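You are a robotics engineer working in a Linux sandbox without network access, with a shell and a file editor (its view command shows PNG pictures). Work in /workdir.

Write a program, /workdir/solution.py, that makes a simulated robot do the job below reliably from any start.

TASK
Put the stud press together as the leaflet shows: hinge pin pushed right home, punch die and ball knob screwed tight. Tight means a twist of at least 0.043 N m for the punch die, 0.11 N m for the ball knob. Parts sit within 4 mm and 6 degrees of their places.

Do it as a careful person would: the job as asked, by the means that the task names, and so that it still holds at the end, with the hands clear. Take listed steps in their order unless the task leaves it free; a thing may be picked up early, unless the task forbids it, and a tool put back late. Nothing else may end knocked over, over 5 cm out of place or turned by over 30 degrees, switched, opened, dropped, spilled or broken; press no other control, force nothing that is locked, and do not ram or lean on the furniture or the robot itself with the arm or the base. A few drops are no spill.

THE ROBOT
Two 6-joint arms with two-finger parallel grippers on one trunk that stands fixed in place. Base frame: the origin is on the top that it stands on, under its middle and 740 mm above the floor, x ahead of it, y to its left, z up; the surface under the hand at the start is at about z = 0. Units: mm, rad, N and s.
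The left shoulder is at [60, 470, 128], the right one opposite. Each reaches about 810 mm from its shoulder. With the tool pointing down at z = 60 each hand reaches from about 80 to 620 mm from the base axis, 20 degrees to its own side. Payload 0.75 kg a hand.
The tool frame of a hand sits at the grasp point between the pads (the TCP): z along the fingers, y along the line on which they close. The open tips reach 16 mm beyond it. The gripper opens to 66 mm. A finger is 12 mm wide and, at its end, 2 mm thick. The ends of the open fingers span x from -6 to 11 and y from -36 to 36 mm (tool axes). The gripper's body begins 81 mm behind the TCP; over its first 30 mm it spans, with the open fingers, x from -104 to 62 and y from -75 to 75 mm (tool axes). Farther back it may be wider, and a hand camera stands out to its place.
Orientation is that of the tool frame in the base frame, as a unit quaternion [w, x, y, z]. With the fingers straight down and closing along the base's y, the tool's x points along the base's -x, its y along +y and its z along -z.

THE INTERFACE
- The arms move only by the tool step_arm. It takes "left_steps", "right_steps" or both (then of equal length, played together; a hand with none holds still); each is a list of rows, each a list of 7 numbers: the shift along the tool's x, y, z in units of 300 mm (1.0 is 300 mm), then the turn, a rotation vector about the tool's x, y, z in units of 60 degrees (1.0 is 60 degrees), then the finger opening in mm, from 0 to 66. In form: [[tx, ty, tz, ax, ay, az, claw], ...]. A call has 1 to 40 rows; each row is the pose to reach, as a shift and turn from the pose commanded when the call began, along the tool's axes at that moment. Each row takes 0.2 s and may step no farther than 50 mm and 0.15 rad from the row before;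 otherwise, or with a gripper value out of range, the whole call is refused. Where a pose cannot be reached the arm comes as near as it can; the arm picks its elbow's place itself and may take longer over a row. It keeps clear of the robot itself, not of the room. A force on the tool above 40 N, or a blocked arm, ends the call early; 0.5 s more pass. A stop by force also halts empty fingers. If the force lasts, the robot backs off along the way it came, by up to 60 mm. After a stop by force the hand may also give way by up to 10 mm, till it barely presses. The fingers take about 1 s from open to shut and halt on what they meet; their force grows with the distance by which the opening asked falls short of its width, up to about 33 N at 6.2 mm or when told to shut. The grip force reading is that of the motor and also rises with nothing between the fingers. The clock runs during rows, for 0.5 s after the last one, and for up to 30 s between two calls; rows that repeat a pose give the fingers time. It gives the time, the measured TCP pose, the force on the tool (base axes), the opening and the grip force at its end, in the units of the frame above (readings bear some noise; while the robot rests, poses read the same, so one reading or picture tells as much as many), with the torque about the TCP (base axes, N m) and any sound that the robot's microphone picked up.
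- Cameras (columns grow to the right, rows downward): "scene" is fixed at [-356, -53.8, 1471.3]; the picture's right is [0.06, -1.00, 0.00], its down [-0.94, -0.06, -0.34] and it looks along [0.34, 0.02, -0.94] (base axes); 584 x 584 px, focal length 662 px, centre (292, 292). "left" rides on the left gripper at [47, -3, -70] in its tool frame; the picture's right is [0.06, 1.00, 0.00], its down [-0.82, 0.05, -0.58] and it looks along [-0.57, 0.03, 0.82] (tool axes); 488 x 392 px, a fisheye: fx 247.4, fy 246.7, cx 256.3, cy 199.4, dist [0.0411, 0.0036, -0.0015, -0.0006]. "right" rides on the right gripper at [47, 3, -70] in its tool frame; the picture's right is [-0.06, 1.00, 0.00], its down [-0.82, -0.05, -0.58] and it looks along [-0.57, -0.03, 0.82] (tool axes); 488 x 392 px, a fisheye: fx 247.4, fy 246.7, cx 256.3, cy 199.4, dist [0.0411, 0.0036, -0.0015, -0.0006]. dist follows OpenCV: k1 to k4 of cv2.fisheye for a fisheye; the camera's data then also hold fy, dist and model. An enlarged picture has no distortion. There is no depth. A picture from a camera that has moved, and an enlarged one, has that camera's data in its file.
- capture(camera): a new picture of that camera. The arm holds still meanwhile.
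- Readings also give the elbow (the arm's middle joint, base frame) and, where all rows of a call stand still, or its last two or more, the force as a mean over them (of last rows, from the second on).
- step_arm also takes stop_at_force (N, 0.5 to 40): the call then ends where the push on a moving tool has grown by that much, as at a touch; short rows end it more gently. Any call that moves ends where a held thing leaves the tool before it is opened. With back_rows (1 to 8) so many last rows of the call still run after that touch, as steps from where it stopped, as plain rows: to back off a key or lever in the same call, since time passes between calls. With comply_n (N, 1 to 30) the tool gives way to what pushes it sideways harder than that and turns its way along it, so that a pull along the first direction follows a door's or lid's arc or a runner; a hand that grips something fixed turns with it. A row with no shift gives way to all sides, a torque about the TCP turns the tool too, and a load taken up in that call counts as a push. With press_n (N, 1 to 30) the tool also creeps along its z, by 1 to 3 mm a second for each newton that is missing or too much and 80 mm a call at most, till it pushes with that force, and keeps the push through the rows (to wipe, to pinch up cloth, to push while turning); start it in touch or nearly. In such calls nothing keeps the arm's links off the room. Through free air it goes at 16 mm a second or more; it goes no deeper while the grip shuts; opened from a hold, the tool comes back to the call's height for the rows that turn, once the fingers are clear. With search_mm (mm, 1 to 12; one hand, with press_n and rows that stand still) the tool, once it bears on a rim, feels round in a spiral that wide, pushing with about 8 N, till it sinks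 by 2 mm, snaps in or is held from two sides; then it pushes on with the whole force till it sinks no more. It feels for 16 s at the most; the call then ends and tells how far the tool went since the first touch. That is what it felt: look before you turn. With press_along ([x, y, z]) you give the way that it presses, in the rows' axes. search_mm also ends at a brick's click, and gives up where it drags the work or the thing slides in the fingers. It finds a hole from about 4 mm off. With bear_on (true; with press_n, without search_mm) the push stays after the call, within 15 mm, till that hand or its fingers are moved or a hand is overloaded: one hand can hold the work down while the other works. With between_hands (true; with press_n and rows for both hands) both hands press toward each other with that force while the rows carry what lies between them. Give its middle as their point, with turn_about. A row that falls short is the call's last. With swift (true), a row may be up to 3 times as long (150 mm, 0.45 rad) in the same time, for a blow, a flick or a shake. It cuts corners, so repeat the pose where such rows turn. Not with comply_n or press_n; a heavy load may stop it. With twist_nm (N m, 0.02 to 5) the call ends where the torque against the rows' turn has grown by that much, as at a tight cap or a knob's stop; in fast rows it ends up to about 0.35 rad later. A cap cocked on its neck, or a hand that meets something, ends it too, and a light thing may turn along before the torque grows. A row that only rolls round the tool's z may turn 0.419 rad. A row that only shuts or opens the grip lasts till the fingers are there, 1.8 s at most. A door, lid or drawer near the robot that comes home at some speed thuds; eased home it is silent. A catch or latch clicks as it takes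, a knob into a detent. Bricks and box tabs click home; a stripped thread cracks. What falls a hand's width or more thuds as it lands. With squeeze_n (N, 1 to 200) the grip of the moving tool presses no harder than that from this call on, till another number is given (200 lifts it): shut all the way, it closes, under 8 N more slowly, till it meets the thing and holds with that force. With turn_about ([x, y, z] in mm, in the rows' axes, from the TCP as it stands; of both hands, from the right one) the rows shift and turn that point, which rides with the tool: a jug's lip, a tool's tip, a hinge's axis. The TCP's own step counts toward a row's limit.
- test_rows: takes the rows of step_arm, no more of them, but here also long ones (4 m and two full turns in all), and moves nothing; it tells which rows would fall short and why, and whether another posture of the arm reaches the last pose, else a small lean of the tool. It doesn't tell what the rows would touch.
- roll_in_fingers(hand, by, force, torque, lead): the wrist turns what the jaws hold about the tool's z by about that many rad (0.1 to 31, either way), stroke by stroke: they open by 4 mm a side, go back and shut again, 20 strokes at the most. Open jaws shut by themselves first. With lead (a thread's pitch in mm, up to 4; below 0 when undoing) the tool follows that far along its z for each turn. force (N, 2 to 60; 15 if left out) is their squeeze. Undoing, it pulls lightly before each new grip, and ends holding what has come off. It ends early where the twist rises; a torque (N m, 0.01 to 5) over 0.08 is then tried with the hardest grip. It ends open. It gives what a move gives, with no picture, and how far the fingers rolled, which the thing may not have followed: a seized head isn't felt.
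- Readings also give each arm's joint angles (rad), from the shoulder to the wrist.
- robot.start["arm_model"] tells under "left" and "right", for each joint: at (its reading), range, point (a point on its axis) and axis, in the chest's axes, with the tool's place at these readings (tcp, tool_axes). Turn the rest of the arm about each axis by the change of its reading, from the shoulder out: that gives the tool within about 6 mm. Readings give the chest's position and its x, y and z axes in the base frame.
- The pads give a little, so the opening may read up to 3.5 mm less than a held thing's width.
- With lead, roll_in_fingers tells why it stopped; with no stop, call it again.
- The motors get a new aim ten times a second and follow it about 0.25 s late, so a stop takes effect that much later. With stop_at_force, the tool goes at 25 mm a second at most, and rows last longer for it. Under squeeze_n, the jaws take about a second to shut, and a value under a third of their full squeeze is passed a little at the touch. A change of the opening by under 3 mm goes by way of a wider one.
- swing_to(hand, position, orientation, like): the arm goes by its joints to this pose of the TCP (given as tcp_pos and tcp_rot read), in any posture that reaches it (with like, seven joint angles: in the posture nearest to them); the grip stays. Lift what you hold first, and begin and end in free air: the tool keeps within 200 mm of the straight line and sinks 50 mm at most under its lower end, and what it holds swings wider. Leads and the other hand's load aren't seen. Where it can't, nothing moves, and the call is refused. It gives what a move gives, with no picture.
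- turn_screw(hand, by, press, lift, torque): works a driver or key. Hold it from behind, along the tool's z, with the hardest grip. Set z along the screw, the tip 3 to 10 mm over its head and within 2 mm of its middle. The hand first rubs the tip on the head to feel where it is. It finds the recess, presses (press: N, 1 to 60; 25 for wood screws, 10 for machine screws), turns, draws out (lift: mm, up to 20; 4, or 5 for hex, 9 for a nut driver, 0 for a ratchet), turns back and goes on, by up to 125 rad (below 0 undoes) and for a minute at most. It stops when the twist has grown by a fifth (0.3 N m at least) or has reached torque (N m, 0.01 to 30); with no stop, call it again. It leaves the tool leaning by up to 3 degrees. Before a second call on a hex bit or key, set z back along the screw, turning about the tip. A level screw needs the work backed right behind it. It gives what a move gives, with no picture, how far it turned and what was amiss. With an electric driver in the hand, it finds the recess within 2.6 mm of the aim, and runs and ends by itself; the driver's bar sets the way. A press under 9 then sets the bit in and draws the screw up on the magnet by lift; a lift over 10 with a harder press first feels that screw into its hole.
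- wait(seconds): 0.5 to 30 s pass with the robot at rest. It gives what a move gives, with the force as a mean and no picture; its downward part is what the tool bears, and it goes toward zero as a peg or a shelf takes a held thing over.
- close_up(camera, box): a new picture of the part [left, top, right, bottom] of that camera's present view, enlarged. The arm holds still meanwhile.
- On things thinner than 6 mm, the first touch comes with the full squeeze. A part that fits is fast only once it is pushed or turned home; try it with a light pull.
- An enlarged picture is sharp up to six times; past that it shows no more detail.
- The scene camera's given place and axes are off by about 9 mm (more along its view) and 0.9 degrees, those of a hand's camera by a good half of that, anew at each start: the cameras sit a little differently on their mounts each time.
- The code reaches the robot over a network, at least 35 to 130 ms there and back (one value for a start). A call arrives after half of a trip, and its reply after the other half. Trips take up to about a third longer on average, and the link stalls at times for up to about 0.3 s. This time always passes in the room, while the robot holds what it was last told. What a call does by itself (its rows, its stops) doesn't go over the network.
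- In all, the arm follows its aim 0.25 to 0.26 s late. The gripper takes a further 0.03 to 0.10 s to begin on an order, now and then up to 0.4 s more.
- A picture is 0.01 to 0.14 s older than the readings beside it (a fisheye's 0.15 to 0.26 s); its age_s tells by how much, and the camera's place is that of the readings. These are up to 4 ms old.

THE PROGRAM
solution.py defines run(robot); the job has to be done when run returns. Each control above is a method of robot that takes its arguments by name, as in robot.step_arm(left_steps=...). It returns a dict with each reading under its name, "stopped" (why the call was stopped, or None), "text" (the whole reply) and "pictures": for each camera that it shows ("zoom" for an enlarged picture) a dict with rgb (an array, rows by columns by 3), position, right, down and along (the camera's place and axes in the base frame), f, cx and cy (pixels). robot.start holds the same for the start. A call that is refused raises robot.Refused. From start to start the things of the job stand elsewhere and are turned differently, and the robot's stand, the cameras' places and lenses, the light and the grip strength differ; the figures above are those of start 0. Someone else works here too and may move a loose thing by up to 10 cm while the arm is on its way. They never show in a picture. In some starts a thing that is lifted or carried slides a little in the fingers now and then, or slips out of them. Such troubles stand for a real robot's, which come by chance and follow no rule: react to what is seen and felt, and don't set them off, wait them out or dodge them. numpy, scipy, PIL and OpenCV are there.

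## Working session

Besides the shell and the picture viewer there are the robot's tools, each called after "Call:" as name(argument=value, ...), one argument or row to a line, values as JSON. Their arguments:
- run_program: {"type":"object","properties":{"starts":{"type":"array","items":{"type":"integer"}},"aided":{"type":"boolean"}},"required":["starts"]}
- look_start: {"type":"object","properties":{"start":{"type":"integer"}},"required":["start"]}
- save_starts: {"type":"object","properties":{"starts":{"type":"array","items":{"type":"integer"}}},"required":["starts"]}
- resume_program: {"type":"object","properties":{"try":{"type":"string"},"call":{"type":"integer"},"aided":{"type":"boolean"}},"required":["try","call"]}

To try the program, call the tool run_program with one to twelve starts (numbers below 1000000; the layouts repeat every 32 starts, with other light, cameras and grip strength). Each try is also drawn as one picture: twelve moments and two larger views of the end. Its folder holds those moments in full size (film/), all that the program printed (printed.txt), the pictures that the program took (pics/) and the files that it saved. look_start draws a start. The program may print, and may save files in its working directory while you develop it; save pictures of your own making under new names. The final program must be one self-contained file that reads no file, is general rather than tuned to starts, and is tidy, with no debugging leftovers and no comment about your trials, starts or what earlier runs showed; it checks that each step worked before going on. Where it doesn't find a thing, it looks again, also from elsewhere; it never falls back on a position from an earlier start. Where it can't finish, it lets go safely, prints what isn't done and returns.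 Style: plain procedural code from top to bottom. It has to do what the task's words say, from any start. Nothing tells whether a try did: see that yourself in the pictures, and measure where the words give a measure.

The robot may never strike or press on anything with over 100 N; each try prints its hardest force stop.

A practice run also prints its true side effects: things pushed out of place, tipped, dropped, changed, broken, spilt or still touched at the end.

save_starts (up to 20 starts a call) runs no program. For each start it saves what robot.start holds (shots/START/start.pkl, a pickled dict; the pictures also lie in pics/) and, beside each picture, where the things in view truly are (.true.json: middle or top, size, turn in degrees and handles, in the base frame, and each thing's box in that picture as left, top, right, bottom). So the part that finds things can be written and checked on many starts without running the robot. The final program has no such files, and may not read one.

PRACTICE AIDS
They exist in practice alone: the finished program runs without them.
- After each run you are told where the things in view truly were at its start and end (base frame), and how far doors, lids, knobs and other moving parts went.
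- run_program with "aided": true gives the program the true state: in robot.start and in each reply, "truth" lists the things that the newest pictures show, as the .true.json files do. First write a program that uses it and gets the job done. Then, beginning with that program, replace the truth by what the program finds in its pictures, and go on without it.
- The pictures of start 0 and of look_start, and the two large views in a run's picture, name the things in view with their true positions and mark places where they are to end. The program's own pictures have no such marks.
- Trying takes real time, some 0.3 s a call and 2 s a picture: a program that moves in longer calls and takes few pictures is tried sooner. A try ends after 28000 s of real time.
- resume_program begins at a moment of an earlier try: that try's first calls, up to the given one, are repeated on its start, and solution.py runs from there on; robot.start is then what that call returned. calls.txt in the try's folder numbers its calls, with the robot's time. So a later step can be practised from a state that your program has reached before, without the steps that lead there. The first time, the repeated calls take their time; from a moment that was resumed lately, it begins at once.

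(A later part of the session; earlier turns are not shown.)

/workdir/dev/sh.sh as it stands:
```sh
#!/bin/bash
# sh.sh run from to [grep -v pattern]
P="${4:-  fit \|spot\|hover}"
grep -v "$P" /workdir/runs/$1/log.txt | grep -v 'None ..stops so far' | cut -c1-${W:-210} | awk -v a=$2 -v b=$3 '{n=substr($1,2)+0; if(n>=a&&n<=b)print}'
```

```bash
cd /workdir && grep -h '  >' runs/049_start*/log.txt | grep -v 'None ..stops' | grep -v '>>' | sed 's/^\[[0-9]* [0-9]*s\] *//' | sed 's/[0-9.-]\+/N/g' | cut -c1-260 | sort | uniq -c | sort -rn | head -30; W=220 dev/sh.sh 049_start1 600 795
```

```text
     38 > step_arm {'twist_nm': N} stopped in row N (right hand): the torque grew by the amount asked; the commanded pose is now the measured one []
      8 > step_arm {} None ["right hand out of reach, approached as far as the arm can: row N (row N: the arm would meet the robot's body; short by N mm and N rad)"]
      4 > step_arm {} None ["left hand out of reach, approached as far as the arm can: row N (row N: the arm would meet the robot's body; short by N mm and N rad)"]
      2 > step_arm {} stopped in row N (left hand): the held thing left the tool; the commanded pose is now the measured one []
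[606 1276s]   gauge knob aside 5.5 gap 15.6 tilt 1.2 lag [-0.2  1.2 -2.9] fingers 29.8
[610 1283s]   gauge knob aside 2.1 gap 17.1 tilt 0.3 lag [-0.6 -0.4  0.7] fingers 29.8
[622 1300s]   gauge knob aside 1.0 gap 7.4 tilt 0.5 lag [-2.4 -0.6 -2.9] fingers 29.4
[622 1300s]   gap_seen 7.39
[622 1300s]  thread_in knob aside 0.4 gap 6.8 tilt 0.5 lag [-2.4 -0.6 -2.9] fingers 29.4
[622 1300s]  >> screw_home right 24 0.14 1.0 56
[623 1310s]   roll ['right', 5.28, 'q5', 2.68, 'T', -0.14, 'gap', 29.4, 20.6, 'tcp', [153.1, -5.2, 269.8]]
[626 1315s]   roll ['right', -4.48, 'q5', -1.79, 'T', 0.1, 'gap', 45.4, 0.0, 'tcp', [152.9, -5.1, 271.3]]
[629 1327s]   roll ['right', 4.51, 'q5', 2.68, 'T', -0.12, 'gap', 28.8, 19.1, 'tcp', [153.8, -3.3, 268.8]]
[632 1333s]   roll ['right', -4.47, 'q5', -1.8, 'T', 0.06, 'gap', 45.8, 0.0, 'tcp', [153.7, -2.8, 269.0]]
[635 1346s]   roll ['right', 4.5, 'q5', 2.68, 'T', -0.14, 'gap', 29.1, 21.6, 'tcp', [152.9, -4.2, 268.2]]
[638 1351s]   roll ['right', -4.47, 'q5', -1.8, 'T', 0.1, 'gap', 46.1, 0.1, 'tcp', [151.2, -5.0, 267.6]]
[641 1364s]   roll ['right', 4.5, 'q5', 2.69, 'T', -0.13, 'gap', 28.5, 18.7, 'tcp', [151.1, -3.4, 267.6]]
[644 1370s]   roll ['right', -4.49, 'q5', -1.79, 'T', 0.12, 'gap', 45.4, 0.1, 'tcp', [150.5, -2.2, 267.8]]
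[649 1383s]   roll ['right', 4.5, 'q5', 2.69, 'T', -0.15, 'gap', 29.4, 18.7, 'tcp', [151.5, -4.8, 268.6]]
[652 1388s]   roll ['right', -4.5, 'q5', -1.8, 'T', 0.07, 'gap', 45.4, 0.2, 'tcp', [151.3, -5.9, 269.4]]
[655 1401s]   roll ['right', 4.51, 'q5', 2.68, 'T', -0.15, 'gap', 29.4, 18.5, 'tcp', [150.1, -2.7, 267.4]]
[658 1406s]   roll ['right', -4.47, 'q5', -1.79, 'T', 0.1, 'gap', 46.4, 0.1, 'tcp', [149.8, -1.6, 266.6]]
[661 1418s]   roll ['right', 4.5, 'q5', 2.69, 'T', -0.13, 'gap', 29.8, 20.7, 'tcp', [148.7, -6.1, 268.2]]
[664 1424s]   roll ['right', -4.47, 'q5', -1.79, 'T', 0.07, 'gap', 45.8, 0.0, 'tcp', [148.8, -7.2, 267.7]]
[667 1437s]   roll ['right', 4.51, 'q5', 2.69, 'T', -0.11, 'gap', 29.4, 19.6, 'tcp', [148.5, -2.8, 266.8]]
[670 1443s]   roll ['right', -4.48, 'q5', -1.8, 'T', 0.09, 'gap', 45.4, 0.2, 'tcp', [148.0, -2.4, 267.4]]
[675 1453s]      > step_arm {'twist_nm': 0.14} stopped in row 17 (right hand): the torque grew by the amount asked; the commanded pose is now the measured one []
[675 1453s]   roll ['right', 4.49, 'q5', -0.05, 'T', 0.2, 'gap', 28.8, 20.4, 'tcp', [146.0, -5.9, 266.5]]
[678 1457s]   roll ['right', -1.73, 'q5', -1.8, 'T', 0.13, 'gap', 45.8, 0.0, 'tcp', [146.7, -6.6, 275.4]]
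[683 1463s]      > step_arm {'twist_nm': 0.14} stopped in row 3 (right hand): the torque grew by the amount asked; the commanded pose is now the measured one []
[683 1463s]   roll ['right', 4.51, 'q5', -1.68, 'T', 0.25, 'gap', 29.1, 18.0, 'tcp', [148.8, -4.5, 263.8]]
[686 1467s]   roll ['right', -0.11, 'q5', -1.8, 'T', 0.13, 'gap', 46.1, 0.1, 'tcp', [146.1, -6.8, 275.4]]
[690 1474s]      > step_arm {'twist_nm': 0.14} stopped in row 5 (right hand): the torque grew by the amount asked; the commanded pose is now the measured one []
[690 1474s]   roll ['right', 4.5, 'q5', -1.4, 'T', 0.11, 'gap', 29.1, 18.1, 'tcp', [148.1, -3.2, 265.5]]
[693 1478s]  >> locate knob
[698 1491s]   inspect ['knob', True, [[310.8, -146.0, 261.9], 'z', [0.55, -0.68, 0.48], 'aside 4.1 gap -3.3 tilt 0.0', 'TRUE [315.0, -145.0, 265.0] in frame [147.8, -9.2, 265.0] yaw -21.0 tilt 61']]
[698 1491s]  !!! SETBACK the knob does not sit right whole>fit_knob>confirm>_sb
[698 1491s] >> clear_hands
[703 1500s] search_frame [True, 0.75, [192.0, 5.3], -51.01]
[703 1500s] >> locate knob
[708 1510s]  inspect ['knob', True, [[311.1, -146.9, 265.8], 'z', [0.55, -0.68, 0.48], 'aside 3.7 gap -1.0 tilt 0.0', 'TRUE [315.0, -145.0, 265.0] in frame [147.8, -9.2, 265.0] yaw -21.0 tilt 61']]
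[708 1510s] >> fit_knob
[718 1521s]  >> screw_home right 24 0.14 1.0 56
[719 1522s]   roll ['right', -0.0, 'q5', -1.81, 'T', 0.04, 'gap', 46.1, 0.1, 'tcp', [147.8, -6.4, 264.2]]
[724 1529s]      > step_arm {'twist_nm': 0.14} stopped in row 4 (right hand): the torque grew by the amount asked; the commanded pose is now the measured one []
[724 1529s]   roll ['right', 4.5, 'q5', -1.42, 'T', 0.16, 'gap', 28.5, 18.5, 'tcp', [146.6, -7.0, 264.4]]
[727 1532s]   roll ['right', -0.37, 'q5', -1.8, 'T', 0.08, 'gap', 45.4, 0.2, 'tcp', [143.7, -8.8, 276.5]]
[732 1538s]      > step_arm {'twist_nm': 0.14} stopped in row 3 (right hand): the torque grew by the amount asked; the commanded pose is now the measured one []
[732 1538s]   roll ['right', 4.51, 'q5', -1.75, 'T', 0.31, 'gap', 29.4, 20.0, 'tcp', [149.9, -6.8, 263.5]]
[735 1543s]  >> locate knob
[739 1549s]   inspect ['knob', True, [[309.7, -151.5, 267.3], 'z', [0.55, -0.68, 0.48], 'aside 7.3 gap 2.1 tilt 0.0', 'TRUE [313.0, -146.0, 265.0] in frame [147.3, -11.4, 265.0] yaw -19.0 tilt 61']]
[739 1549s]  !!! SETBACK the knob does not sit right whole>fit_knob>confirm>_sb
[739 1549s] >> clear_hands
[744 1558s] search_frame [False, '', '', '']
[746 1560s] search_frame [True, 0.73, [192.3, 5.6], -50.91]
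[746 1560s] >> locate knob
[751 1570s]  inspect ['knob', True, [[310.8, -145.4, 264.2], 'z', [0.55, -0.68, 0.48], 'aside 3.4 gap -2.9 tilt 0.0', 'TRUE [313.0, -146.0, 265.0] in frame [147.3, -11.4, 265.0] yaw -19.0 tilt 61']]
[751 1570s] >> fit_knob
[759 1580s]  >> screw_home right 24 0.14 1.0 56
[760 1581s]   roll ['right', -0.01, 'q5', -1.8, 'T', 0.1, 'gap', 45.8, 0.1, 'tcp', [146.2, -9.5, 265.6]]
[762 1584s]      > step_arm {'twist_nm': 0.14} stopped in row 3 (right hand): the torque grew by the amount asked; the commanded pose is now the measured one []
[762 1584s]   roll ['right', 4.51, 'q5', -1.72, 'T', 0.32, 'gap', 29.1, 21.0, 'tcp', [145.5, -9.9, 265.5]]
[765 1587s]   roll ['right', -0.09, 'q5', -1.81, 'T', 0.11, 'gap', 46.1, 0.1, 'tcp', [143.2, -12.2, 278.4]]
[770 1593s]      > step_arm {'twist_nm': 0.14} stopped in row 3 (right hand): the torque grew by the amount asked; the commanded pose is now the measured one []
[770 1593s]   roll ['right', 4.49, 'q5', -1.67, 'T', 0.33, 'gap', 29.4, 17.6, 'tcp', [148.0, -9.1, 265.0]]
[773 1598s]  >> locate knob
[777 1604s]   inspect ['knob', True, [[311.0, -146.1, 263.7], 'z', [0.55, -0.68, 0.48], 'aside 3.5 gap -2.6 tilt 0.0', 'TRUE [314.0, -146.0, 265.0] in frame [147.9, -10.6, 265.0] yaw -20.0 tilt 61']]
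[777 1604s] CHECKPOINT knob call 777 real 2416 cpu 116
[777 1604s] >> locate pin
[782 1616s]  inspect ['pin', True, [[195.0, 14.4, 198.6], 'z', [0.75, 0.66, 0.04], 'aside 1.7 gap 2.1 tilt 3.1', 'TRUE [196.0, 17.0, 199.0] in frame [-52.5, 7.3, 199.0] yaw 131.0 tilt 90']]
[782 1616s] >> fit_pin
[787 1630s]  >> locate pin
[791 1638s]   inspect ['pin', True, [[193.3, 13.1, 199.2], 'z', [0.77, 0.64, 0.02], 'aside 0.9 gap -0.0 tilt 1.3', 'TRUE [194.0, 16.0, 199.0] in frame [-53.1, 5.1, 199.0] yaw 131.0 tilt 90']]
[791 1638s] >> clear_hands
[794 1644s] END ['cup', 'spring', 'ram', 'punch', 'lever', 'knob', 'pin'] real 2452 cpu 118
[795 1644s]     cup TRUE [225.0, -28.0, 35.0] in frame [0.5, -0.4, 35.0] yaw 86.0 tilt 0
[795 1644s]     spring TRUE [225.0, -28.0, 165.0] in frame [0.5, -0.4, 165.0] yaw 108.0 tilt 0
[795 1644s]     ram TRUE [224.0, -28.0, 140.0] in frame [-0.2, -1.1, 140.0] yaw 127.0 tilt 0
[795 1644s]     punch TRUE [224.0, -27.0, 85.0] in frame [-0.9, -0.5, 85.0] yaw 97.0 tilt 0
[795 1644s]     lever TRUE [248.0, -62.0, 229.0] in frame [41.2, -5.3, 229.0] yaw 38.0 tilt 61
[795 1644s]     pin TRUE [194.0, 16.0, 199.0] in frame [-53.1, 5.1, 199.0] yaw 131.0 tilt 90
[795 1644s]     knob TRUE [314.0, -146.0, 265.0] in frame [147.9, -10.6, 265.0] yaw -20.0 tilt 61
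```

View /workdir/runs/049_start1/film.png

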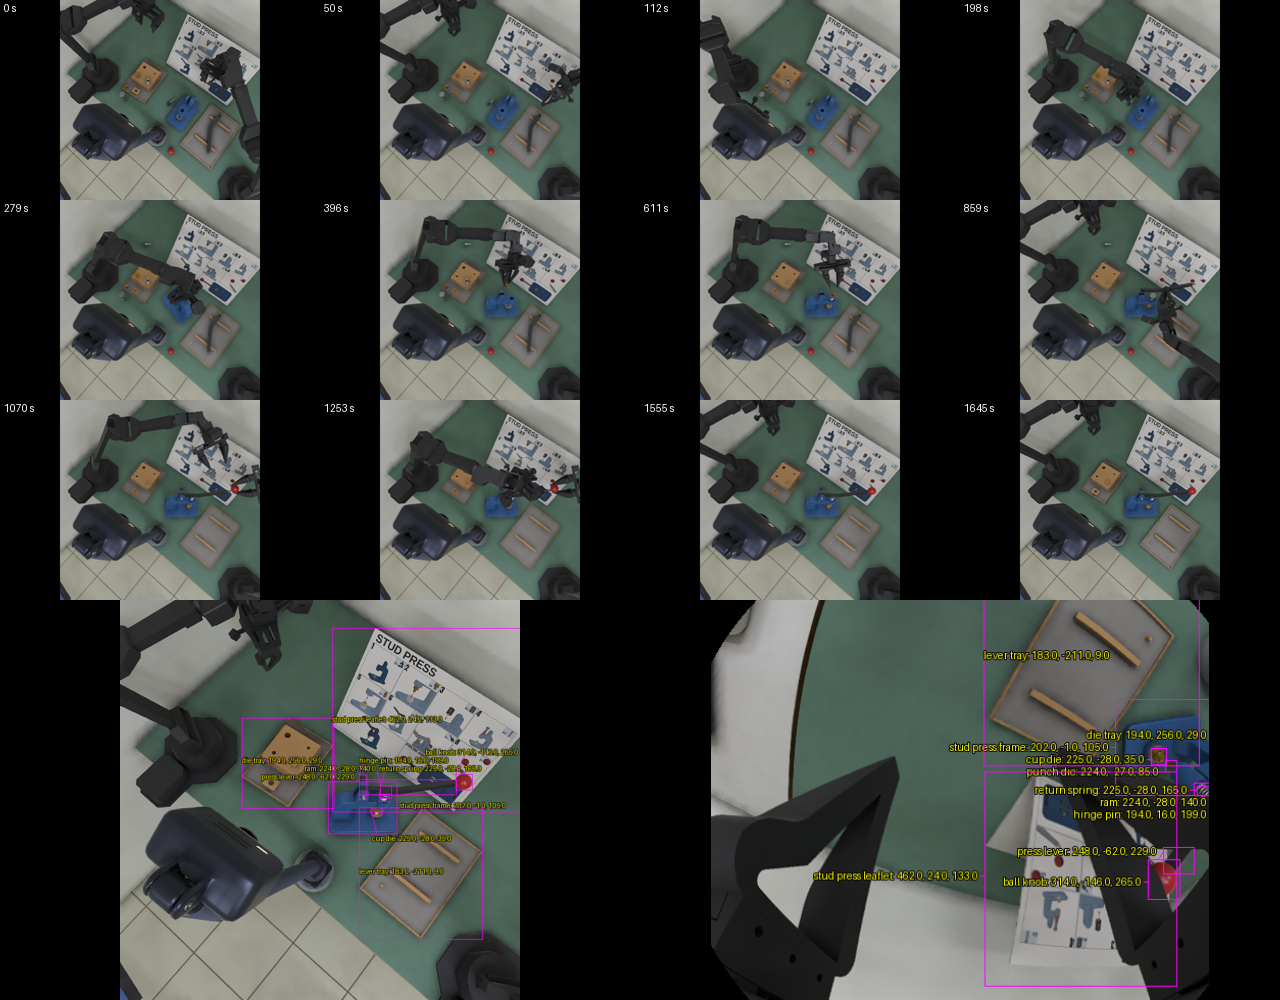

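```bash
cd /workdir && ls runs/049_start1/film; cat src/h_search.py
```

```text
00_0s.png
01_50s.png
02_112s.png
03_198s.png
04_279s.png
05_396s.png
06_611s.png
07_859s.png
08_1070s.png
09_1253s.png
10_1555s.png
11_1645s.png


# ---------------------------------------------------------------- finding things

CELL = 2.4
PLAN_X, PLAN_Y = np.arange(-140, 480, CELL), np.arange(-450, 480, CELL)
SWEEP_ABOVE, SWEEP_WIDTH = 19.0, 0.48

# The share of its outline that two close views must show for a thing to count as seen.
SURE = {"cup": 0.55, "spring": 0.42, "ram": 0.55, "punch": 0.42, "lever": 0.62, "pin": 0.52, "knob": 0.6,
        "die tray": 0.55, "lever tray": 0.55}


def sight_worth(sight):
    """How much a view is worth for a spot on the table, by its steepness and nearness."""
    return ramp(unit(sight)[..., 2], 0.5, 0.8) * ramp(norm(sight), 560, 300)


def sweep(hand, views, centre):
    """Looks down on the part of the table round the centre that the views show least."""
    spots = np.stack(np.meshgrid(PLAN_X[15:-45:6], PLAN_Y[15:-10:6], 12), -1).reshape(-1, 3)
    solids = ROOM[2:] + [solid for name, T in world.items() for solid in placed(MODELS[name]["solids"], T)]
    spots = spots[distance_to(solids, spots, 10) > 1]
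    need = 0.06 + 0.94 * ramp(norm(spots[:, :2] - centre[:2]), 290, 120)
    for view in views:
        camera = camera_pose(view)
        shown = in_picture(view, project(view, apply(inv(camera), spots)), 15)
        shown &= ray_depth(screens(view), camera[:3, 3], spots) > 1
        need *= 1 - 0.75 * shown * sight_worth(camera[:3, 3] - spots)
    targets = spots[link.dice.choice(len(spots), 400, p=need ** 2 / np.sum(need ** 2))]
    poses, cost = viewpoints(hand, targets, (260, 320), (58, 88), 400, SWEEP_ABOVE)
    poses, cost = poses[np.argsort(cost)[:60]], np.sort(cost)[:60]
    axes, gain = poses @ CAMERA @ turn(EX, SWEEP_ABOVE * DEG), []
    for axis in axes:
        X = apply(inv(axis), spots)
        shown = (np.abs(X[:, :2]).max(1) < SWEEP_WIDTH * X[:, 2]) & (ray_depth(solids, axis[:3, 3], spots) > 1)
        gain.append(np.sum(need ** 2 * shown * sight_worth(axis[:3, 3] - spots)))
    best = go_to_best(hand, poses, cost - 25 * np.array(gain) / max(gain, default=1), opening=66, rest=2)
    views.append(zoom(hand, apply(axes[best], 300 * EZ), 300 * SWEEP_WIDTH))


def unexplained(view, name):
    """A coarse picture of how far the view is free, and a mask without the edges of known things."""
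    rows, columns = view["rgb"].shape[:2]
    uv = np.stack(np.meshgrid(np.arange(0, columns, 4), np.arange(0, rows, 4)), -1)
    camera, solids = camera_pose(view), screens(view, [name])
    eye = camera[:3, 3]
    depth = ray_depth(solids, eye, apply(camera, pixel_rays(view, uv).reshape(-1, 3))).reshape(uv.shape[:2])
    heed = np.ones((rows, columns), np.float32)
    for known, T in world.items():
        if known != name:
            points, along, _ = contour(MODELS[known], apply(inv(T), eye))
            shown = ray_depth(solids, eye, apply(T, points)) > 0.98
            strokes = points[shown, None] + np.array([[-2.5], [2.5]]) * along[shown, None]
            strokes = project(view, apply(inv(camera) @ T, strokes))
            cv2.polylines(heed, np.int32(strokes[np.abs(strokes).max((1, 2)) < 999].round()), False, 0, 4)
    return np.minimum(depth, 3000).astype(np.float32), heed


def plan(views, masks, height, colours):
    """What the views agree on at this height: twelve layers of level edges, and one for each colour."""
    points = np.stack(np.meshgrid(PLAN_X, PLAN_Y, height), -1).reshape(len(PLAN_Y), -1, 3)
    total = np.zeros((12 + len(colours), *points.shape[:2]), np.float32)
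    weights = np.full(points.shape[:2], 0.3, np.float32)
    for view, (depth, heed) in zip(views, masks):
        camera = camera_pose(view)
        uv, sight = project(view, apply(inv(camera), points)), camera[:3, 3] - points
        weight = sight_worth(sight) * in_picture(view, uv) * (sample(depth, uv / 4) > norm(sight) - 8)
        rows, columns = np.nonzero(weight)
        if len(rows):
            rows, columns = slice(rows.min(), rows.max() + 1), slice(columns.min(), columns.max() + 1)
            uv, weight = uv[rows, columns], weight[rows, columns]
            uv = cv2.warpAffine(uv, 2 * np.eye(2, 3), (2 * uv.shape[1], 2 * len(uv)), borderMode=cv2.BORDER_REPLICATE)
            rgb = sample(cv2.blur(view["rgb"], (3, 3)), uv)
            total[:12, rows, columns] += edge_layers(rgb, 2, sample(heed, uv))[:, ::2, ::2] * weight
            for layer, (colour, _) in zip(total[12:], colours):
                layer[rows, columns] += colour(rgb[::2, ::2]) * weight
            weights[rows, columns] += weight
    return np.pad(total / weights, ((0, 0), (100, 100), (100, 100)))


def ground_heights(skip):
    """The height of the known things over each cell of the plan."""
    cells = np.stack(np.meshgrid(PLAN_X, PLAN_Y, 0), -1).reshape(-1, 3)
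    depth = ray_depth(obstacles(skip, False), 1e6 * EZ, cells)
    return np.float32(1e6 * (1 - depth)).reshape(len(PLAN_Y), -1)


def plan_search(name, views, rests, heights, count):
    """The likeliest poses of a thing, with their scores: one of its `rests`, on ground of one of the heights."""
    model, masks, plans = MODELS[name], [unexplained(view, name) for view in views], {}
    colours = model.get("colours", [])
    ground, reach = ground_heights([name]), 2 * round(0.6 * model["radius"] / CELL) + 1
    lowest, highest = cv2.erode(ground, np.ones((3, 3))), cv2.dilate(ground, np.ones((reach, reach)))

    def lookup(point, layer):
        height = 4 + 6 * round((point[2] - 4) / 6)
        if height not in plans:
            plans[height] = plan(views, masks, height, colours)
        row, column = 100 + round(point[1] / CELL), 100 + round(point[0] / CELL)
        return plans[height][layer, row:row + len(PLAN_Y), column:column + len(PLAN_X)]

    best, which = np.zeros(ground.shape), np.zeros(ground.shape, int)
    poses = [(moved(T, z=height), height) for height in heights for T in rests]
    for index, (T, height) in enumerate(poses):
        points, along, out = contour(model, apply(inv(T), 1e5 * EZ))
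        zone = np.searchsorted([top for _, top in colours], points[:, 2])
        points, along, out = apply(T, points), along @ T[:3, :3].T, out @ T[:3, :3].T
        keep = np.flatnonzero((np.abs(along[:, 2]) < 0.9) & (points[:, 2] < 110 + height))
        keep = keep[np.argsort(azimuth(points[keep] - points[keep].mean(0)))][::len(keep) // 60 + 1]
        sectors = [np.mean([lookup(points[i], layer_of(out[i])) for i in part], 0) for part in np.array_split(keep, 6)]
        score = np.mean(np.sqrt(np.maximum(sectors, 0)), 0) ** 2
        for k in set(zone[keep]) if colours else ():
            score *= 0.1 + 0.9 * np.mean([lookup(points[i] - 3 * out[i], 12 + k) for i in keep[zone[keep] == k][::3]], 0)
        score *= (lowest < height + 3) & (highest > height - 3)
        which[score > best] = index
        best = np.maximum(best, score)
    peaks = np.argwhere(best >= cv2.dilate(best, np.ones((7, 7))))
    peaks = peaks[np.argsort(-best[tuple(peaks.T)])[:count]]
    return [(best[j, i], moved(poses[which[j, i]][0], PLAN_X[i], PLAN_Y[j])) for j, i in peaks]


def outline_match(view, camera, solids, model, T, shifts, mm):
    """For T moved by each shift: the sum of the edges within so many mm of its outline, and their count."""
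    eye, back = camera[:3, 3], inv(camera)
    scale = min(1.0, round(2 / (mm * pixels_per_mm(view, camera, apply(T, model["middle"]))), 1) or 0.1)
    if scale not in view.setdefault("layers", {}):
        small = cv2.resize(view["rgb"], None, fx=scale, fy=scale, interpolation=cv2.INTER_AREA)
        view["layers"][scale] = edge_layers(small, 2)
    layers = view["layers"][scale]
    points, along, _ = contour(model, apply(inv(T), eye))
    every = len(points) // 120 + 1
    points, along = apply(T, points[::every]), along[::every] @ T[:3, :3].T
    uv = project(view, apply(back, points))
    keep = in_picture(view, uv) & (ray_depth(solids, eye, points) > 0.98)
    layer = (layer_of(project(view, apply(back, points + along)) - uv)[keep] + 6) % 12
    uv = project(view, apply(back, (points[keep] + shifts[:, None]).reshape(-1, 3))).reshape(len(shifts), -1, 2)
    at = np.clip((uv + 0.5) * scale, 0, np.array(layers.shape[:0:-1]) - 1).astype(int)
    return np.sum(layers[layer, at[..., 1], at[..., 0]], 1), keep.sum()


def home_in(name, views, guesses, shifts, doubt, cameras=None, slack=1.0):
    """Fits a thing in the views, from the best of all guesses and shifts. Returns its pose and the share found."""
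    model, cameras = MODELS[name], cameras or [camera_pose(view) for view in views]
    solids, starts = [screens(view, [name]) for view in views], []
    for T in guesses:
        sums, counts = zip(*(outline_match(*seen, model, T, shifts, 1.6) for seen in zip(views, cameras, solids)))
        scores = np.sum(sums, 0) / (sum(counts) + 20) * (1 - 0.01 * norm(shifts))
        starts.append((scores.max(), moved(T, *shifts[scores.argmax()])))
    fits = [fit_edges(views, cameras, solids, model, T, doubt, (2.5, 1.8, 1.2, 0.8, 0.6), slack, guesses[0])
            for _, T in sorted(starts, key=lambda start: -start[0])[:3]]
    T, _, share = max(fits, key=lambda fit: fit[2])
    return T, share


def resting(name, tilt, height, step=360):
    """Poses of a thing tilted about its y with its middle over the origin, turned in steps of so many degrees."""
    T = turn(EY, tilt * DEG) @ shift(*-MODELS[name]["middle"])
    return list(shift(0, 0, height) @ turn(EZ, np.arange(0, 360, step) * DEG) @ T)


# How each thing rests where it was laid out, on ground of which heights.
RESTS = {"die tray": (list(turn(EZ, np.arange(0, 360, 4) * DEG)), [0]),
         "lever tray": (list(turn(EZ, np.arange(0, 360, 4) * DEG)), [0]),
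         "cup": ([shift(0, 0, -15)], [46]), "spring": ([np.eye(4)], [46]), "ram": ([np.eye(4)], [0, 6]),
         "punch": (resting("punch", 180, 15.5), [0, 6]), "lever": (resting("lever", 0, 5, 3), [18]),
         "pin": (resting("pin", 87, 7, 12), [0, 6, 10]), "knob": ([shift(0, 0, 15)], [0, 6])}

# How a part may come to lie when it has fallen, and on what.
FALLEN = {"cup": resting("cup", 90, 11, 15) + resting("cup", 180, 14.4), "spring": resting("spring", 90, 11.1, 15)[:12],
          "ram": resting("ram", 86.4, 11, 6) + resting("ram", 180, 47.9), "punch": resting("punch", 90, 7.6, 15),
          "lever": resting("lever", 180, 5, 3), "pin": [], "knob": []}
GROUNDS = [0, 6, 11, 16, 46]


def uneven(name, T):
    """Tells whether a thing at T may be tilted by what it lies on."""
    return abs(T[2, 2]) < 0.7 if name != "lever" else abs(T[2, 3] - 23) > 3 or T[2, 2] < 0.999


def rest_doubt(name, T):
    """How far a thing that was seen roughly may be from where it seemed to be."""
    return np.diag([4, 4, 3, 0.15, 0.15, 0.12] if uneven(name, T) else [4, 4, 1.2, 0.004, 0.004, 0.12]) ** 2


def near_poses(name, T):
    """T and the same turned a little about the thing's middle."""
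    middle, large = pose(p=apply(T, MODELS[name]["middle"])), MODELS[name]["radius"] > 80
    yaws = np.array([0, -1, 1]) * (2 if large else 6) if large or uneven(name, T) else (0,)
    tilts = np.array([0, -1, 1]) * (5 if large else 12) if uneven(name, T) else (0,)
    level = T[:3, 1] if large else unit(np.cross(EZ, T[:3, 2]))
    return [middle @ turn(EZ, yaw * DEG) @ turn(level, tilt * DEG) @ inv(middle) @ T for yaw in yaws for tilt in tilts]


def showing(views, name, T, count, least=0.0):
    """The views that show the most of a thing at T, and more than the `least` share of it."""
    rim, worth = apply(T, MODELS[name]["edges"][::len(MODELS[name]["edges"]) // 40 + 1, :3]), []
    for view in views:
        camera = camera_pose(view)
        shown = in_picture(view, project(view, apply(inv(camera), rim)))
        shown &= ray_depth(screens(view, [name]), camera[:3, 3], rim) > 0.98
        worth.append((shown.mean() > least) * shown.mean() * np.sqrt(pixels_per_mm(view, camera, rim.mean(0))))
    return [views[i] for i in np.argsort(worth)[::-1][:count] if worth[i] > 0.3 * max(worth)]


def spot(name, views, anyhow):
    """Where the views show a thing, at its usual rest or `anyhow`: the candidates with their scores, the best first."""
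    rests, heights = RESTS[name]
    if anyhow and name in FALLEN:
        rests, heights = rests + FALLEN[name], sorted({*heights, *GROUNDS} - {10})
    found = []
    for score, T in plan_search(name, views, rests, heights, 1 if "tray" in name else 5):
        best = showing(views, name, T, 4)
        if score > 0.04 and best:
            T, share = home_in(name, best, near_poses(name, T), grid(4, 1.3), rest_doubt(name, T))
            found.append((score * share ** 2, score, share, T))
    return sorted(found, key=lambda item: -item[0])


def go_and_see(hand, points, distances, elevations, skip=(), earlier=(), apart=45, side=None):
    """Takes the camera to where it sees the points best: so many degrees away from the earlier views, or from a side."""
    middle, arm = np.mean(points, 0), arms[hand]
    if not arm.held and clearance(hand, arm.q, surroundings(hand), 66)[0] > 5:
        arm.opening = 66
    poses, cost = viewpoints(hand, middle, distances, elevations, 500 if side is None else 1500, 14)
    eyes, solids = (poses @ CAMERA)[:, :3, 3], surroundings(hand, ["table", *skip])
    for view in earlier:
        along = np.abs(unit(eyes - middle) @ unit(camera_pose(view)[:3, 3] - middle))
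        cost += 30 * ramp(np.arccos(along), apart * DEG, 0)
    if side is not None:
        cost += 25 * np.arccos(unit(eyes - middle) @ unit(side))
    order = np.argsort(cost)[:80]
    hidden = np.array([np.mean(ray_depth(solids, eyes[i], points) < 0.99) for i in order])
    go_to_best(hand, poses[order], cost[order] + 40 * hidden, rest=2)


def two_views(hand, name, T, margin, elevations):
    """Enlarged pictures, from two sides, of a thing at T."""
    model, views = MODELS[name], []
    rim = apply(T, model["edges"][::len(model["edges"]) // 40 + 1, :3])
    middle, radius = apply(T, model["middle"]), model["radius"] + margin
    bare = distance_to(obstacles([name], False), rim, 10) > 2
    rim = rim[bare] if bare.any() else rim
    near = max(165, 1.9 * radius)
    for _ in range(2):
        go_and_see(hand, rim, (near, near + 45), elevations, [name], views)
        views.append(zoom(hand, middle, radius))
    return views


def set_straight(name, T):
    """The pose T, or the upright one where a round part nearly stands on end."""
    if name not in ("cup", "spring", "ram", "punch") or abs(T[2, 2]) < 0.9:
        return T
    middle = MODELS[name]["middle"]
    return aimed(np.sign(T[2, 2]) * EZ, T[:3, 0], apply(T, middle)) @ shift(*-middle)


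def look_closely(name, T):
    """Looks at a loose thing from two sides and notes its pose. Tells whether it was there, near T."""
    T = set_straight(name, T)
    own = name in PARTS and norm((T[:3, 3] - SHOULDER[PARTS[name].hand])[:2]) < 590
    hand = PARTS[name].hand if own else nearer_hand(T[:3, 3])
    park(other(hand))
    views = two_views(hand, name, T, 18, (35, 88))
    shifts = grid(8, 1.6, levels=(-4, -2, 0, 2, 4)) if name in PARTS else grid(20, 1.6)
    T, share = home_in(name, views, near_poses(name, T), shifts, rest_doubt(name, T))
    if share > SURE[name]:
        world[name] = with_hole(views, T) if name == "knob" else T
    return share > SURE[name]


def still_there(name, views):
    """Tells whether the views leave no doubt that a known thing is where it was."""
    T = world[name]
    best = showing(views, name, T, 3, 0.7)
    return not best or home_in(name, best, [T], grid(4, 1.3), rest_doubt(name, T))[1] > 0.4


def seek(hand, names, centre, anyhow=False):
    """Looks over the table round the centre until it has found the things.

    With `anyhow`, they may have fallen, and what else is loose there may have moved too.
    """
    views, tried, names = [], [], list(names)
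    for count in range(18):
        hand = other(hand) if count in (7, 11, 15) else hand
        park(other(hand))
        sweep(hand, views, centre)
        if anyhow and count in (2, 6):
            gone = [name for name in RESTS if name in world and name not in mounted + names and not still_there(name, views)]
            names = [name for name in gone if "tray" in name] + names
            for name in gone:
                forget(name)
        for name in [name for name in names if name not in world and count >= 2]:
            for _, score, share, T in spot(name, views, anyhow or count >= 7)[:2]:
                middle = apply(T, MODELS[name]["middle"])
                if share > 0.6 and score > 0.15 and ("tray" in name or not (anyhow or count >= 7)):
                    world[name] = T
                    centre = middle if "tray" in name and not anyhow else centre
                elif name in PARTS and share > (0.42 if count >= 4 else 0.55 if anyhow else 1):
                    if sum(n == name and norm(middle - p) < 12 for n, p in tried) < 1 + count // 9:
                        tried.append((name, middle))
                        with suppress(Setback):
                            look_closely(name, T)
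                if name in world:
                    break
            if name not in world and "tray" in name:
                break
        if all(name in world for name in names):
            return park_both()
    raise Setback("not found: " + ", ".join(name for name in names if name not in world))


def find_hole(view, centre, pads=np.zeros(3)):
    """The direction in which the knob's hole opens, or None where the view does not show it.

    Dark patches near the line `pads`, on which the fingers hold it, are their shadows.
    """
    camera, height = camera_pose(view), np.linspace(-1, 1, 4000)
    ways = heading(2.39996 * np.arange(4000)) * np.sqrt(1 - height ** 2)[:, None] + np.outer(height, EZ)
    eye, points = camera[:3, 3], centre + 15 * ways
    uv = project(view, apply(inv(camera), points))
    shown = (np.sum(unit(eye - points) * ways, 1) > 0.3) & in_picture(view, uv) & (np.abs(ways @ pads) < 0.75)
    shown &= ray_depth(screens(view, ["knob"]), eye, points) > 1
    if shown.sum() < 100:
        return None
    ways, colours = ways[shown], sample(view["rgb"], uv[shown])
    level, apart = colours[:, 0], np.arccos(np.clip(ways @ ways.T, -1, 1)) / DEG
    inside, ring = apart < 13, (apart > 20) & (apart < 27)
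    around = np.sort(np.where(ring & (red(colours) > 0.5), level, 1e-3), 1)[:, -36]
    contrast = (1 - inside @ level / inside.sum(1) / around) * (inside.sum(1) > 30)
    if contrast.max() < 0.4:
        return None
    best = contrast.argmax()
    return unit((apart[best] < 24) * ramp(level / around[best], 0.9, 0.7) @ ways)


def with_hole(views, T):
    """The knob's pose T, turned as the views show its hole. A hole that they do not show is underneath."""
    holes = [find_hole(view, T[:3, 3]) for view in views]
    holes = [hole for hole in holes if hole is not None] or [-T[:3, 2] if T[2, 2] > 0.3 else -EZ]
    return aimed(-np.sum(holes, 0), (0.3, 0.5, 0.7), T[:3, 3])
```

```bash
cd /workdir && cat src/f_motion.py; W=200 dev/sh.sh 049_start11 225 325
```

```text
# ---------------------------------------------------------------- moving

class Setback(Exception):
    """A step did not work out."""


link = SimpleNamespace(robot=None, dice=np.random.default_rng(0))


def take_readings(reply):
    for hand, arm in arms.items():
        arm.q = motor_angles(hand, reply)
        arm.goal = getattr(arm, "goal", arm.q)
        arm.gap, arm.squeeze = reply[hand + "_finger_gap"], reply[hand + "_finger_force"]
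        arm.force, arm.torque = np.array(reply[hand + "_contact_force"]), np.array(reply[hand + "_torque"])
    return reply


def send(hand, rows, **options):
    """Moves one arm, and makes sure that both hands still have what they held."""
    reply, mover = take_readings(link.robot.step_arm(**{hand + "_steps": rows}, **options)), arms[hand]
    if reply["stopped"]:
        # A stop sets the motors' aim to where they stand, so the arm's sag is no longer made up for.
        mover.goal, mover.play, mover.halted = mover.q + give(hand, mover.q)[0], np.zeros(6), True
    for side, arm in arms.items():
        told = side == hand and "left the tool" in (reply["stopped"] or "")
        if arm.held and (told or arm.gap < arm.width - 5):
            name, arm.held = arm.held, None
            mover.goal = mover.goal if reply["stopped"] else mover.q
            mislaid[name] = tool_pose(side) @ arm.grip
            raise Setback(f"the {name} slipped out of the {side} hand")
    return reply


def give(hand, q):
    """How far each joint sags under the arm's weight, and half the width of the band in which friction holds it."""
    elbow, wrist, T = arm_points(hand, q)
    fore, tool = unit(wrist - elbow), T[:3, 2]
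    wrist_loads = -np.cross([fore, unit(np.cross(fore, tool)), tool], 6.4 * tool - 1.6 * T[:3, 0])[:, 2]
    elbow, wrist, tip = (np.array([elbow, wrist, T[:3, 3]]) - SHOULDER[hand]) @ heading(q[0]) / 1000
    upper, lower = 0.7 * elbow + 1.2 * wrist + 0.5 * tip, 1.2 * wrist + 0.5 * tip - 1.7 * elbow
    sag = np.array([0, 24 * upper, 20 * lower, *wrist_loads])
    band = np.array([5.0, 3.0 + 10 * abs(upper), 4.8 + 6 * abs(lower), 3.0, 2.6, 5.0])
    return sag / 1000, band * arms[hand].drag / 1000


def motor_aim(hand, q, play):
    """What the motors must be told, to stand at q with their friction taken up by so much."""
    sag, band = give(hand, q)
    return q - sag + play * band


def rows_between(start, poses, opening):
    steps = inv(start) @ poses
    return np.column_stack([steps[:, :3, 3] / 300, rotvec(steps) / (60 * DEG), [opening] * len(steps)]).tolist()


def drive(hand, path, opening=None, rest=0, lean=False, **options):
    """Leads the motors through the postures of `path`, one a row, making up for each joint's sag and friction.

    The path counts from where the arm stands; with `lean`, from where it was last sent,
    so that a push on something stays on.
    """
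    arm = arms[hand]
    arm.opening = float(np.clip(arm.opening if opening is None else opening, 0, 66))
    if not (lean or arm.halted):
        arm.play = np.clip(arm.play + 0.6 * (arm.goal - arm.q) / give(hand, arm.q)[1], -1, 1)
        arm.goal = arm.q
    aims, play, path = [motor_aim(hand, arm.goal, arm.play)], arm.play, list(path) or [arm.goal if lean else arm.q]
    for q in path + path[-1:] * rest:
        play, arm.goal = np.clip(play + (q - arm.goal) / 5e-4, -1, 1), q
        aim = motor_aim(hand, q, play)
        step = offset(ideal_pose(hand, aims[-1]), ideal_pose(hand, aim))
        aims += list(np.linspace(aims[-1], aim, int(max(norm(step[:3]) / 46, norm(step[3:]) / 0.138)) + 2)[1:])
    arm.play, arm.swing, arm.halted, poses = play, play - arm.play, False, ideal_pose(hand, np.array(aims))
    for first in range(0, len(poses) - 1, 40):
        reply = send(hand, rows_between(poses[first], poses[first + 1:first + 41], arm.opening), **options)
        if reply["stopped"]:
            break
    return reply


def pushing(hand, T, force, point):
    """The posture to aim at, so that the soft arm has its tool at T and pushes with this force (N) at this point."""
    q = exact_joints(hand, T)
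    rates = carry(point - T[:3, 3]) @ chain_pose(hand, q, arms[hand].errors)[1][:, JOINT_LINKS]
    return q + force @ rates[:3] / 1000 / STIFFNESS


def load_of(hand):
    return (arms[hand].held, arms[hand].grip) if arms[hand].held else None


def paced(hand, corners, solids):
    """Rows along straight lines in joint space that start and end gently and pass the solids slowly."""
    fine = np.vstack([corners[:1]] + [np.linspace(a, b, 41)[1:] for a, b in zip(corners, corners[1:])])
    poses = ideal_pose(hand, fine)
    steps = offset(poses[:-1], poses[1:])
    cost = np.max([norm(steps[:, :3]) / 38, norm(steps[:, 3:]) / 0.115, np.abs(np.diff(fine, axis=0)).max(1) / 0.17], 0)
    cost *= 1 + 2 * ramp(clearance(hand, fine[1:], solids, load=load_of(hand)), 30, 12)
    done = np.append(0, np.cumsum(cost + 1e-9))
    count = int(done[-1] + 2.2)
    speed = np.minimum(np.minimum(np.arange(count) + 1, count - np.arange(count)) / 2.5, 1)
    marks = np.cumsum(speed) / speed.sum() * done[-1]
    return np.stack([np.interp(marks, done, column) for column in fine.T], 1)


def side_step(hand, q):
    """A random posture near q, mostly higher up or drawn back."""
    dice, T = link.dice, ideal_pose(hand, q)
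    kind, size = dice.integers(5), dice.uniform(0.3, 1.5)
    if kind == 0:
        return ideal_joints(hand, moved(back(T, 50 * size), z=dice.uniform(0, 30)))
    if kind == 1:
        return ideal_joints(hand, moved(T, *size * dice.normal((0, 0, 60), 30)))
    if kind == 2:
        return q + size * dice.normal((0, -0.15, 0, 0, 0, 0), 0.04)
    if kind == 3:
        return q + size * dice.normal((0, -0.1, 0, 0, 0, 0), (0.12, 0.12, 0.15, 0.3, 0.3, 0.5))
    return q + (dice.uniform(JOINT_LOW, JOINT_HIGH) - q) * 0.3 * size


def find_route(hand, start, end, solids):
    """Corners of a way through joint space that keeps clear of the solids, or None."""
    room = min(joint_room(hand, start), 0) - 0.03
    ends = clearance(hand, [start, end], solids, load=load_of(hand))
    scale, margin = np.array([600, 600, 500, 220, 220, 110]), 22

    def free(a, b):
        q = np.linspace(a, b, int(norm((b - a) * scale) / 16) + 2)
        need = [gap - 2 + 0.004 * margin * np.maximum(norm((q - tip) * scale) - 25, 0) for gap, tip in zip(ends, (start, end))]
        need = np.minimum(np.minimum(*need), margin)
        return np.all(joint_room(hand, q) > room) and all(
            np.all(clearance(hand, q[part], solids, load=load_of(hand)) > need[part])
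            for part in (slice(None, None, -4), slice(None)))

    if free(start, end):
        return [start, end]
    trees = [[[start]], [[end]]]
    for count in range(900):
        margin = 22 - count / 75
        grown, facing = trees[count % 2], trees[1 - count % 2]
        base = grown[link.dice.integers(len(grown))]
        q = side_step(hand, base[-1])
        if free(base[-1], q):
            grown.append(base + [q])
            for branch in sorted(facing, key=lambda way: norm((way[-1] - q) * scale))[:2]:
                if free(q, branch[-1]):
                    route = grown[-1] + branch[::-1]
                    route = route[::-1] if count % 2 else route
                    for i in range(len(route) - 2, 0, -1):
                        if free(route[i - 1], route[i + 1]):
                            del route[i]
                    return route
    return None


def go_to_best(hand, poses, cost, skip=(), opening=None, rest=0):
    """Travels through free air to the cheapest pose that there is a way to, and tells which it was."""
    solids = surroundings(hand, skip)
    arms[hand].opening = arms[hand].opening if opening is None else opening
    for i in np.argsort(cost)[:5]:
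        route = np.isfinite(cost[i]) and find_route(hand, arms[hand].q, exact_joints(hand, poses[i]), solids)
        if route:
            reply = drive(hand, paced(hand, np.array(route), solids), rest=rest)
            if reply["stopped"]:
                raise Setback(f"the {hand} arm was stopped on its way: {reply['stopped']}")
            return i
    raise Setback(f"the {hand} arm has no free way")


def travel(hand, target, **options):
    go_to_best(hand, [target], [0], **options)


def line(hand, start, end, step, pivot=np.eye(4)):
    """Postures in which a point of the tool goes straight from one pose to another."""
    a, b = start @ pivot, end @ pivot
    d = offset(a, b)
    count = int(max(norm(d[:3]) / step, norm(d[3:]) / min(0.1, step / 150))) + 1
    return [exact_joints(hand, between(a, b, (k + 1) / count) @ inv(pivot)) for k in range(count)]


def slide(hand, target, step=10.0, lean=False, pivot=np.eye(4), **options):
    """Goes straight to a pose, by so many mm a row."""
    start = tool_pose(hand, arms[hand].goal if lean else None)
    return drive(hand, line(hand, start, target, step, pivot), lean=lean, **options)


def settle(hand, target, within=0.8, tries=6, weights=(1, 1, 1), pivot=np.eye(4)):
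    """Corrects the arm until a point of the tool rests at the target, leaving alone the joints that are right.

    From how far a joint falls short where it turns back, its friction is learnt.
    """
    arm = arms[hand]
    aim = exact_joints(hand, target)
    for left in range(tries, -1, -1):
        reached, rates = chain_pose(hand, arm.q, arm.errors)
        miss = offset(reached @ pivot, target @ pivot)
        there = norm(miss[:3] * weights) < within and norm(miss[3:]) < 0.012 * max(within, 1)
        if there or not left:
            return there
        rates = carry(reached[:3, :3] @ pivot[:3, 3]) @ rates[:, JOINT_LINKS] * np.append(weights, [60] * 3)[:, None]
        moving = np.abs(aim - arm.q) * norm(rates.T) > np.array([2.0, 2.0, 1.6, 0, 0, 0]) * within
        step = np.zeros(6)
        step[moving] = np.linalg.lstsq(rates[:, moving], rates @ (aim - arm.q), rcond=0.05)[0]
        step[np.abs(step) * norm(rates.T) < 0.3 * within] = 0
        drive(hand, np.linspace(arm.q, arm.q + np.clip(step, -0.06, 0.06), 3)[1:])
        short = np.clip((arm.goal - arm.q) / give(hand, arm.q)[1], -1, 1)
        arm.drag = np.clip(arm.drag * (1 + 0.12 * arm.swing * short), 0.5, 1.4)


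def set_fingers(hand, opening, lean=False, **options):
    return drive(hand, [], opening, rest=2, lean=lean, **options)


def roll(hand, angle, step=0.4, **options):
    """Turns the wrist alone, by so many rad a row."""
    arm, count = arms[hand], min(int(abs(angle) / step) + 1, 40)
    rows = [[0, 0, 0, 0, 0, angle * (k + 1) / count / (60 * DEG), arm.opening] for k in range(count)]
    reply = send(hand, rows, **options)
    if not reply["stopped"]:
        arm.goal, arm.play[5] = arm.goal + angle * np.eye(6)[5], 0
    return reply


def moved(T, x=0.0, y=0.0, z=0.0):
    """T shifted along the base's axes."""
    return shift(x, y, z) @ T


def back(T, distance):
    """T drawn back along its own z."""
    return T @ shift(0, 0, -distance)


def posture_cost(hand, q):
    """Grows toward the ends of the joints' ranges, a straight wrist and a stretched arm."""
    room = joint_room(hand, q)
    cost = 12 * ramp(room, 0.35, 0) ** 2 + 6 * ramp(q[..., 4], 0.7, 0.2) + 4 * ramp(q[..., 2], 1.2, 0.5)
    return np.where(room > 0, cost + 0.4 * np.abs(q[..., 3]) + 0.2 * np.abs(q[..., 5]), np.inf)


def rate_poses(hand, poses, solids, opening=None, load=None, want=15.0, need=2.0):
    """The cost of each row of poses that the arm has to pass in turn; infinite where it cannot."""
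    q = rough_joints(hand, poses)
    cost = posture_cost(hand, q).max(1)
    cost[np.abs(np.diff(q, axis=1)).max((1, 2), initial=0) > 1.5] = np.inf
    cost[back(poses, HAND_LENGTH)[..., 2, 3].min(1) < 70] = np.inf
    gap = np.full(len(q), 30.0)
    for k in range(q.shape[1]):
        i = np.flatnonzero(np.isfinite(cost) & (gap > need))
        if len(i):
            gap[i] = np.minimum(gap[i], clearance(hand, q[i, k], solids, opening, load))
    return np.where(gap > need, cost + 20 * ramp(gap, want, need) ** 2, np.inf)


def circle(hand, tool, axis, radius):
    """Leads the tool once round a small circle about the axis, and back to its middle."""
    spokes = (aimed(axis, (0.3, 0.5, 0.7)) @ SPINS[::3])[:, :3, 0]
    path = [exact_joints(hand, moved(tool, *radius * spoke)) for spoke in [*spokes, spokes[0], np.zeros(3)]]
    drive(hand, path, lean=True)


def park(hand):
    side = np.sign(SHOULDER[hand][1])
    spot_ = aimed(-EZ, -heading(-0.5 * side), (270, 360 * side, 300))
    if norm((spot_ - tool_pose(hand))[:3, 3]) > 25:
        travel(hand, spot_)


def park_both():
    for hand in HANDS:
        park(hand)


def nearer_hand(point):
    return min(HANDS, key=lambda hand: norm(SHOULDER[hand] - point))
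[225 539s]  thread_in ram aside 0.7 gap 51.4 tilt 0.2 lag [ 0.3 -0.5  1.8] fingers 26.0
[229 546s]  feed ram aside 1.2 gap 0.6 tilt 0.3 lag [-0.7 -0.  -0.6] fingers 26.0
[229 546s]  >> let_go left
[232 550s]  >> locate ram
[237 561s]   inspect ['ram', True, [[218.5, 21.4, 139.6], 'z', [0.0, 0.01, 1.0], 'aside 0.9 gap -0.4 tilt 0.4', 'TRUE [216.0, 18.0, 140.0] in frame [0.5, 0.3, 140.0] yaw 165.0 tilt 0']]
[237 561s] CHECKPOINT ram call 237 real 860 cpu 67
[237 561s] >> locate punch
[241 571s]  look_closely ['punch', True, [[98.3, 296.3, 19.7], 'z', [-0.0, -0.0, -1.0], '', 'TRUE [98.0, 294.0, 21.0] in frame [-286.8, 87.3, 21.0] yaw -150.0 tilt 0']]
[241 571s] >> fit_punch
[241 571s]  choose_grasp ['punch', inf, '']
[241 571s]  >> restage punch
[241 571s]   >> take left punch
[245 584s]       > step_arm {} None ["left hand out of reach, approached as far as the arm can: row 2 (row 2: the arm would meet the robot's body; short by 5.0 mm and 0.0 rad)"]
[246 585s]       > step_arm {} None ["left hand out of reach, approached as far as the arm can: row 1 (row 1: the arm would meet the robot's body; short by 3.0 mm and 0.0 rad)"]
[247 585s]       > step_arm {} None ["left hand out of reach, approached as far as the arm can: row 1 (row 1: the arm would meet the robot's body; short by 3.0 mm and 0.0 rad)"]
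[248 586s]       > step_arm {} None ["left hand out of reach, approached as far as the arm can: row 1 (row 1: the arm would meet the robot's body; short by 3.0 mm and 0.0 rad)"]
[249 588s]   take [13.6, 19.2]
[250 590s]   >> put_down left
[254 599s]    gauge punch aside 2.3 gap -126.6 tilt 0.3 lag [-0.1  0.5  0.8] fingers 13.6
[258 604s]    >> let_go left
[261 608s]   >> locate punch
[265 613s]    look_closely ['punch', True, [[221.7, 15.0, 203.9], 'z', [-0.0, -0.0, -1.0], 'aside 7.7 gap -118.8 tilt 0.2', 'TRUE [218.0, 13.0, 203.0] in frame [5.6, -1.4, 203.0] yaw 138.0 tilt 0']]
[265 613s]  choose_grasp ['punch', 12.09, [0.0, 29, 'tool z', [-0.8, -0.5, -0.3]]]
[265 613s]  >> take left punch
[271 621s]  take [13.6, 18.7]
[272 623s]  >> bring left 16
[276 639s]  gauge punch aside 1.1 gap 15.4 tilt 2.2 lag [-1.2  1.  -1.1] fingers 13.6
[279 643s]  !!! SETBACK the right arm has no free way whole>fit_punch>last_look>travel>go_to_best>_sb
[279 643s] >> clear_hands
[282 654s]  >> put_down left
[285 662s]   gauge punch aside 1.9 gap -128.5 tilt 0.3 lag [ 0.1  0.1 -0.5] fingers 13.6
[289 666s]   >> let_go left
[295 678s] search_frame [True, 0.91, [187.6, 57.5], -49.78]
[295 678s] >> locate punch
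[299 685s]  look_closely ['punch', True, [[218.1, 22.3, 202.9], 'z', [0.0, -0.0, -1.0], 'aside 1.5 gap -117.8 tilt 0.1', 'TRUE [214.0, 19.0, 203.0] in frame [-1.6, -0.6, 203.0] yaw 141.0 tilt 0']]
[299 685s] >> fit_punch
[299 685s]  choose_grasp ['punch', 10.77, [0.0, 29, 'tool z', [-0.6, -0.8, -0.2]]]
[299 685s]  >> take left punch
[308 700s]  take [13.6, 17.5]
[309 702s]  >> bring left 16
[314 720s]  gauge punch aside 0.2 gap 16.6 tilt 1.2 lag [ 0.5  1.1 -0.5] fingers 13.6
[319 726s]  !!! SETBACK the right arm has no free way whole>fit_punch>last_look>travel>go_to_best>_sb
[319 726s] >> clear_hands
[322 735s]  >> put_down left
```

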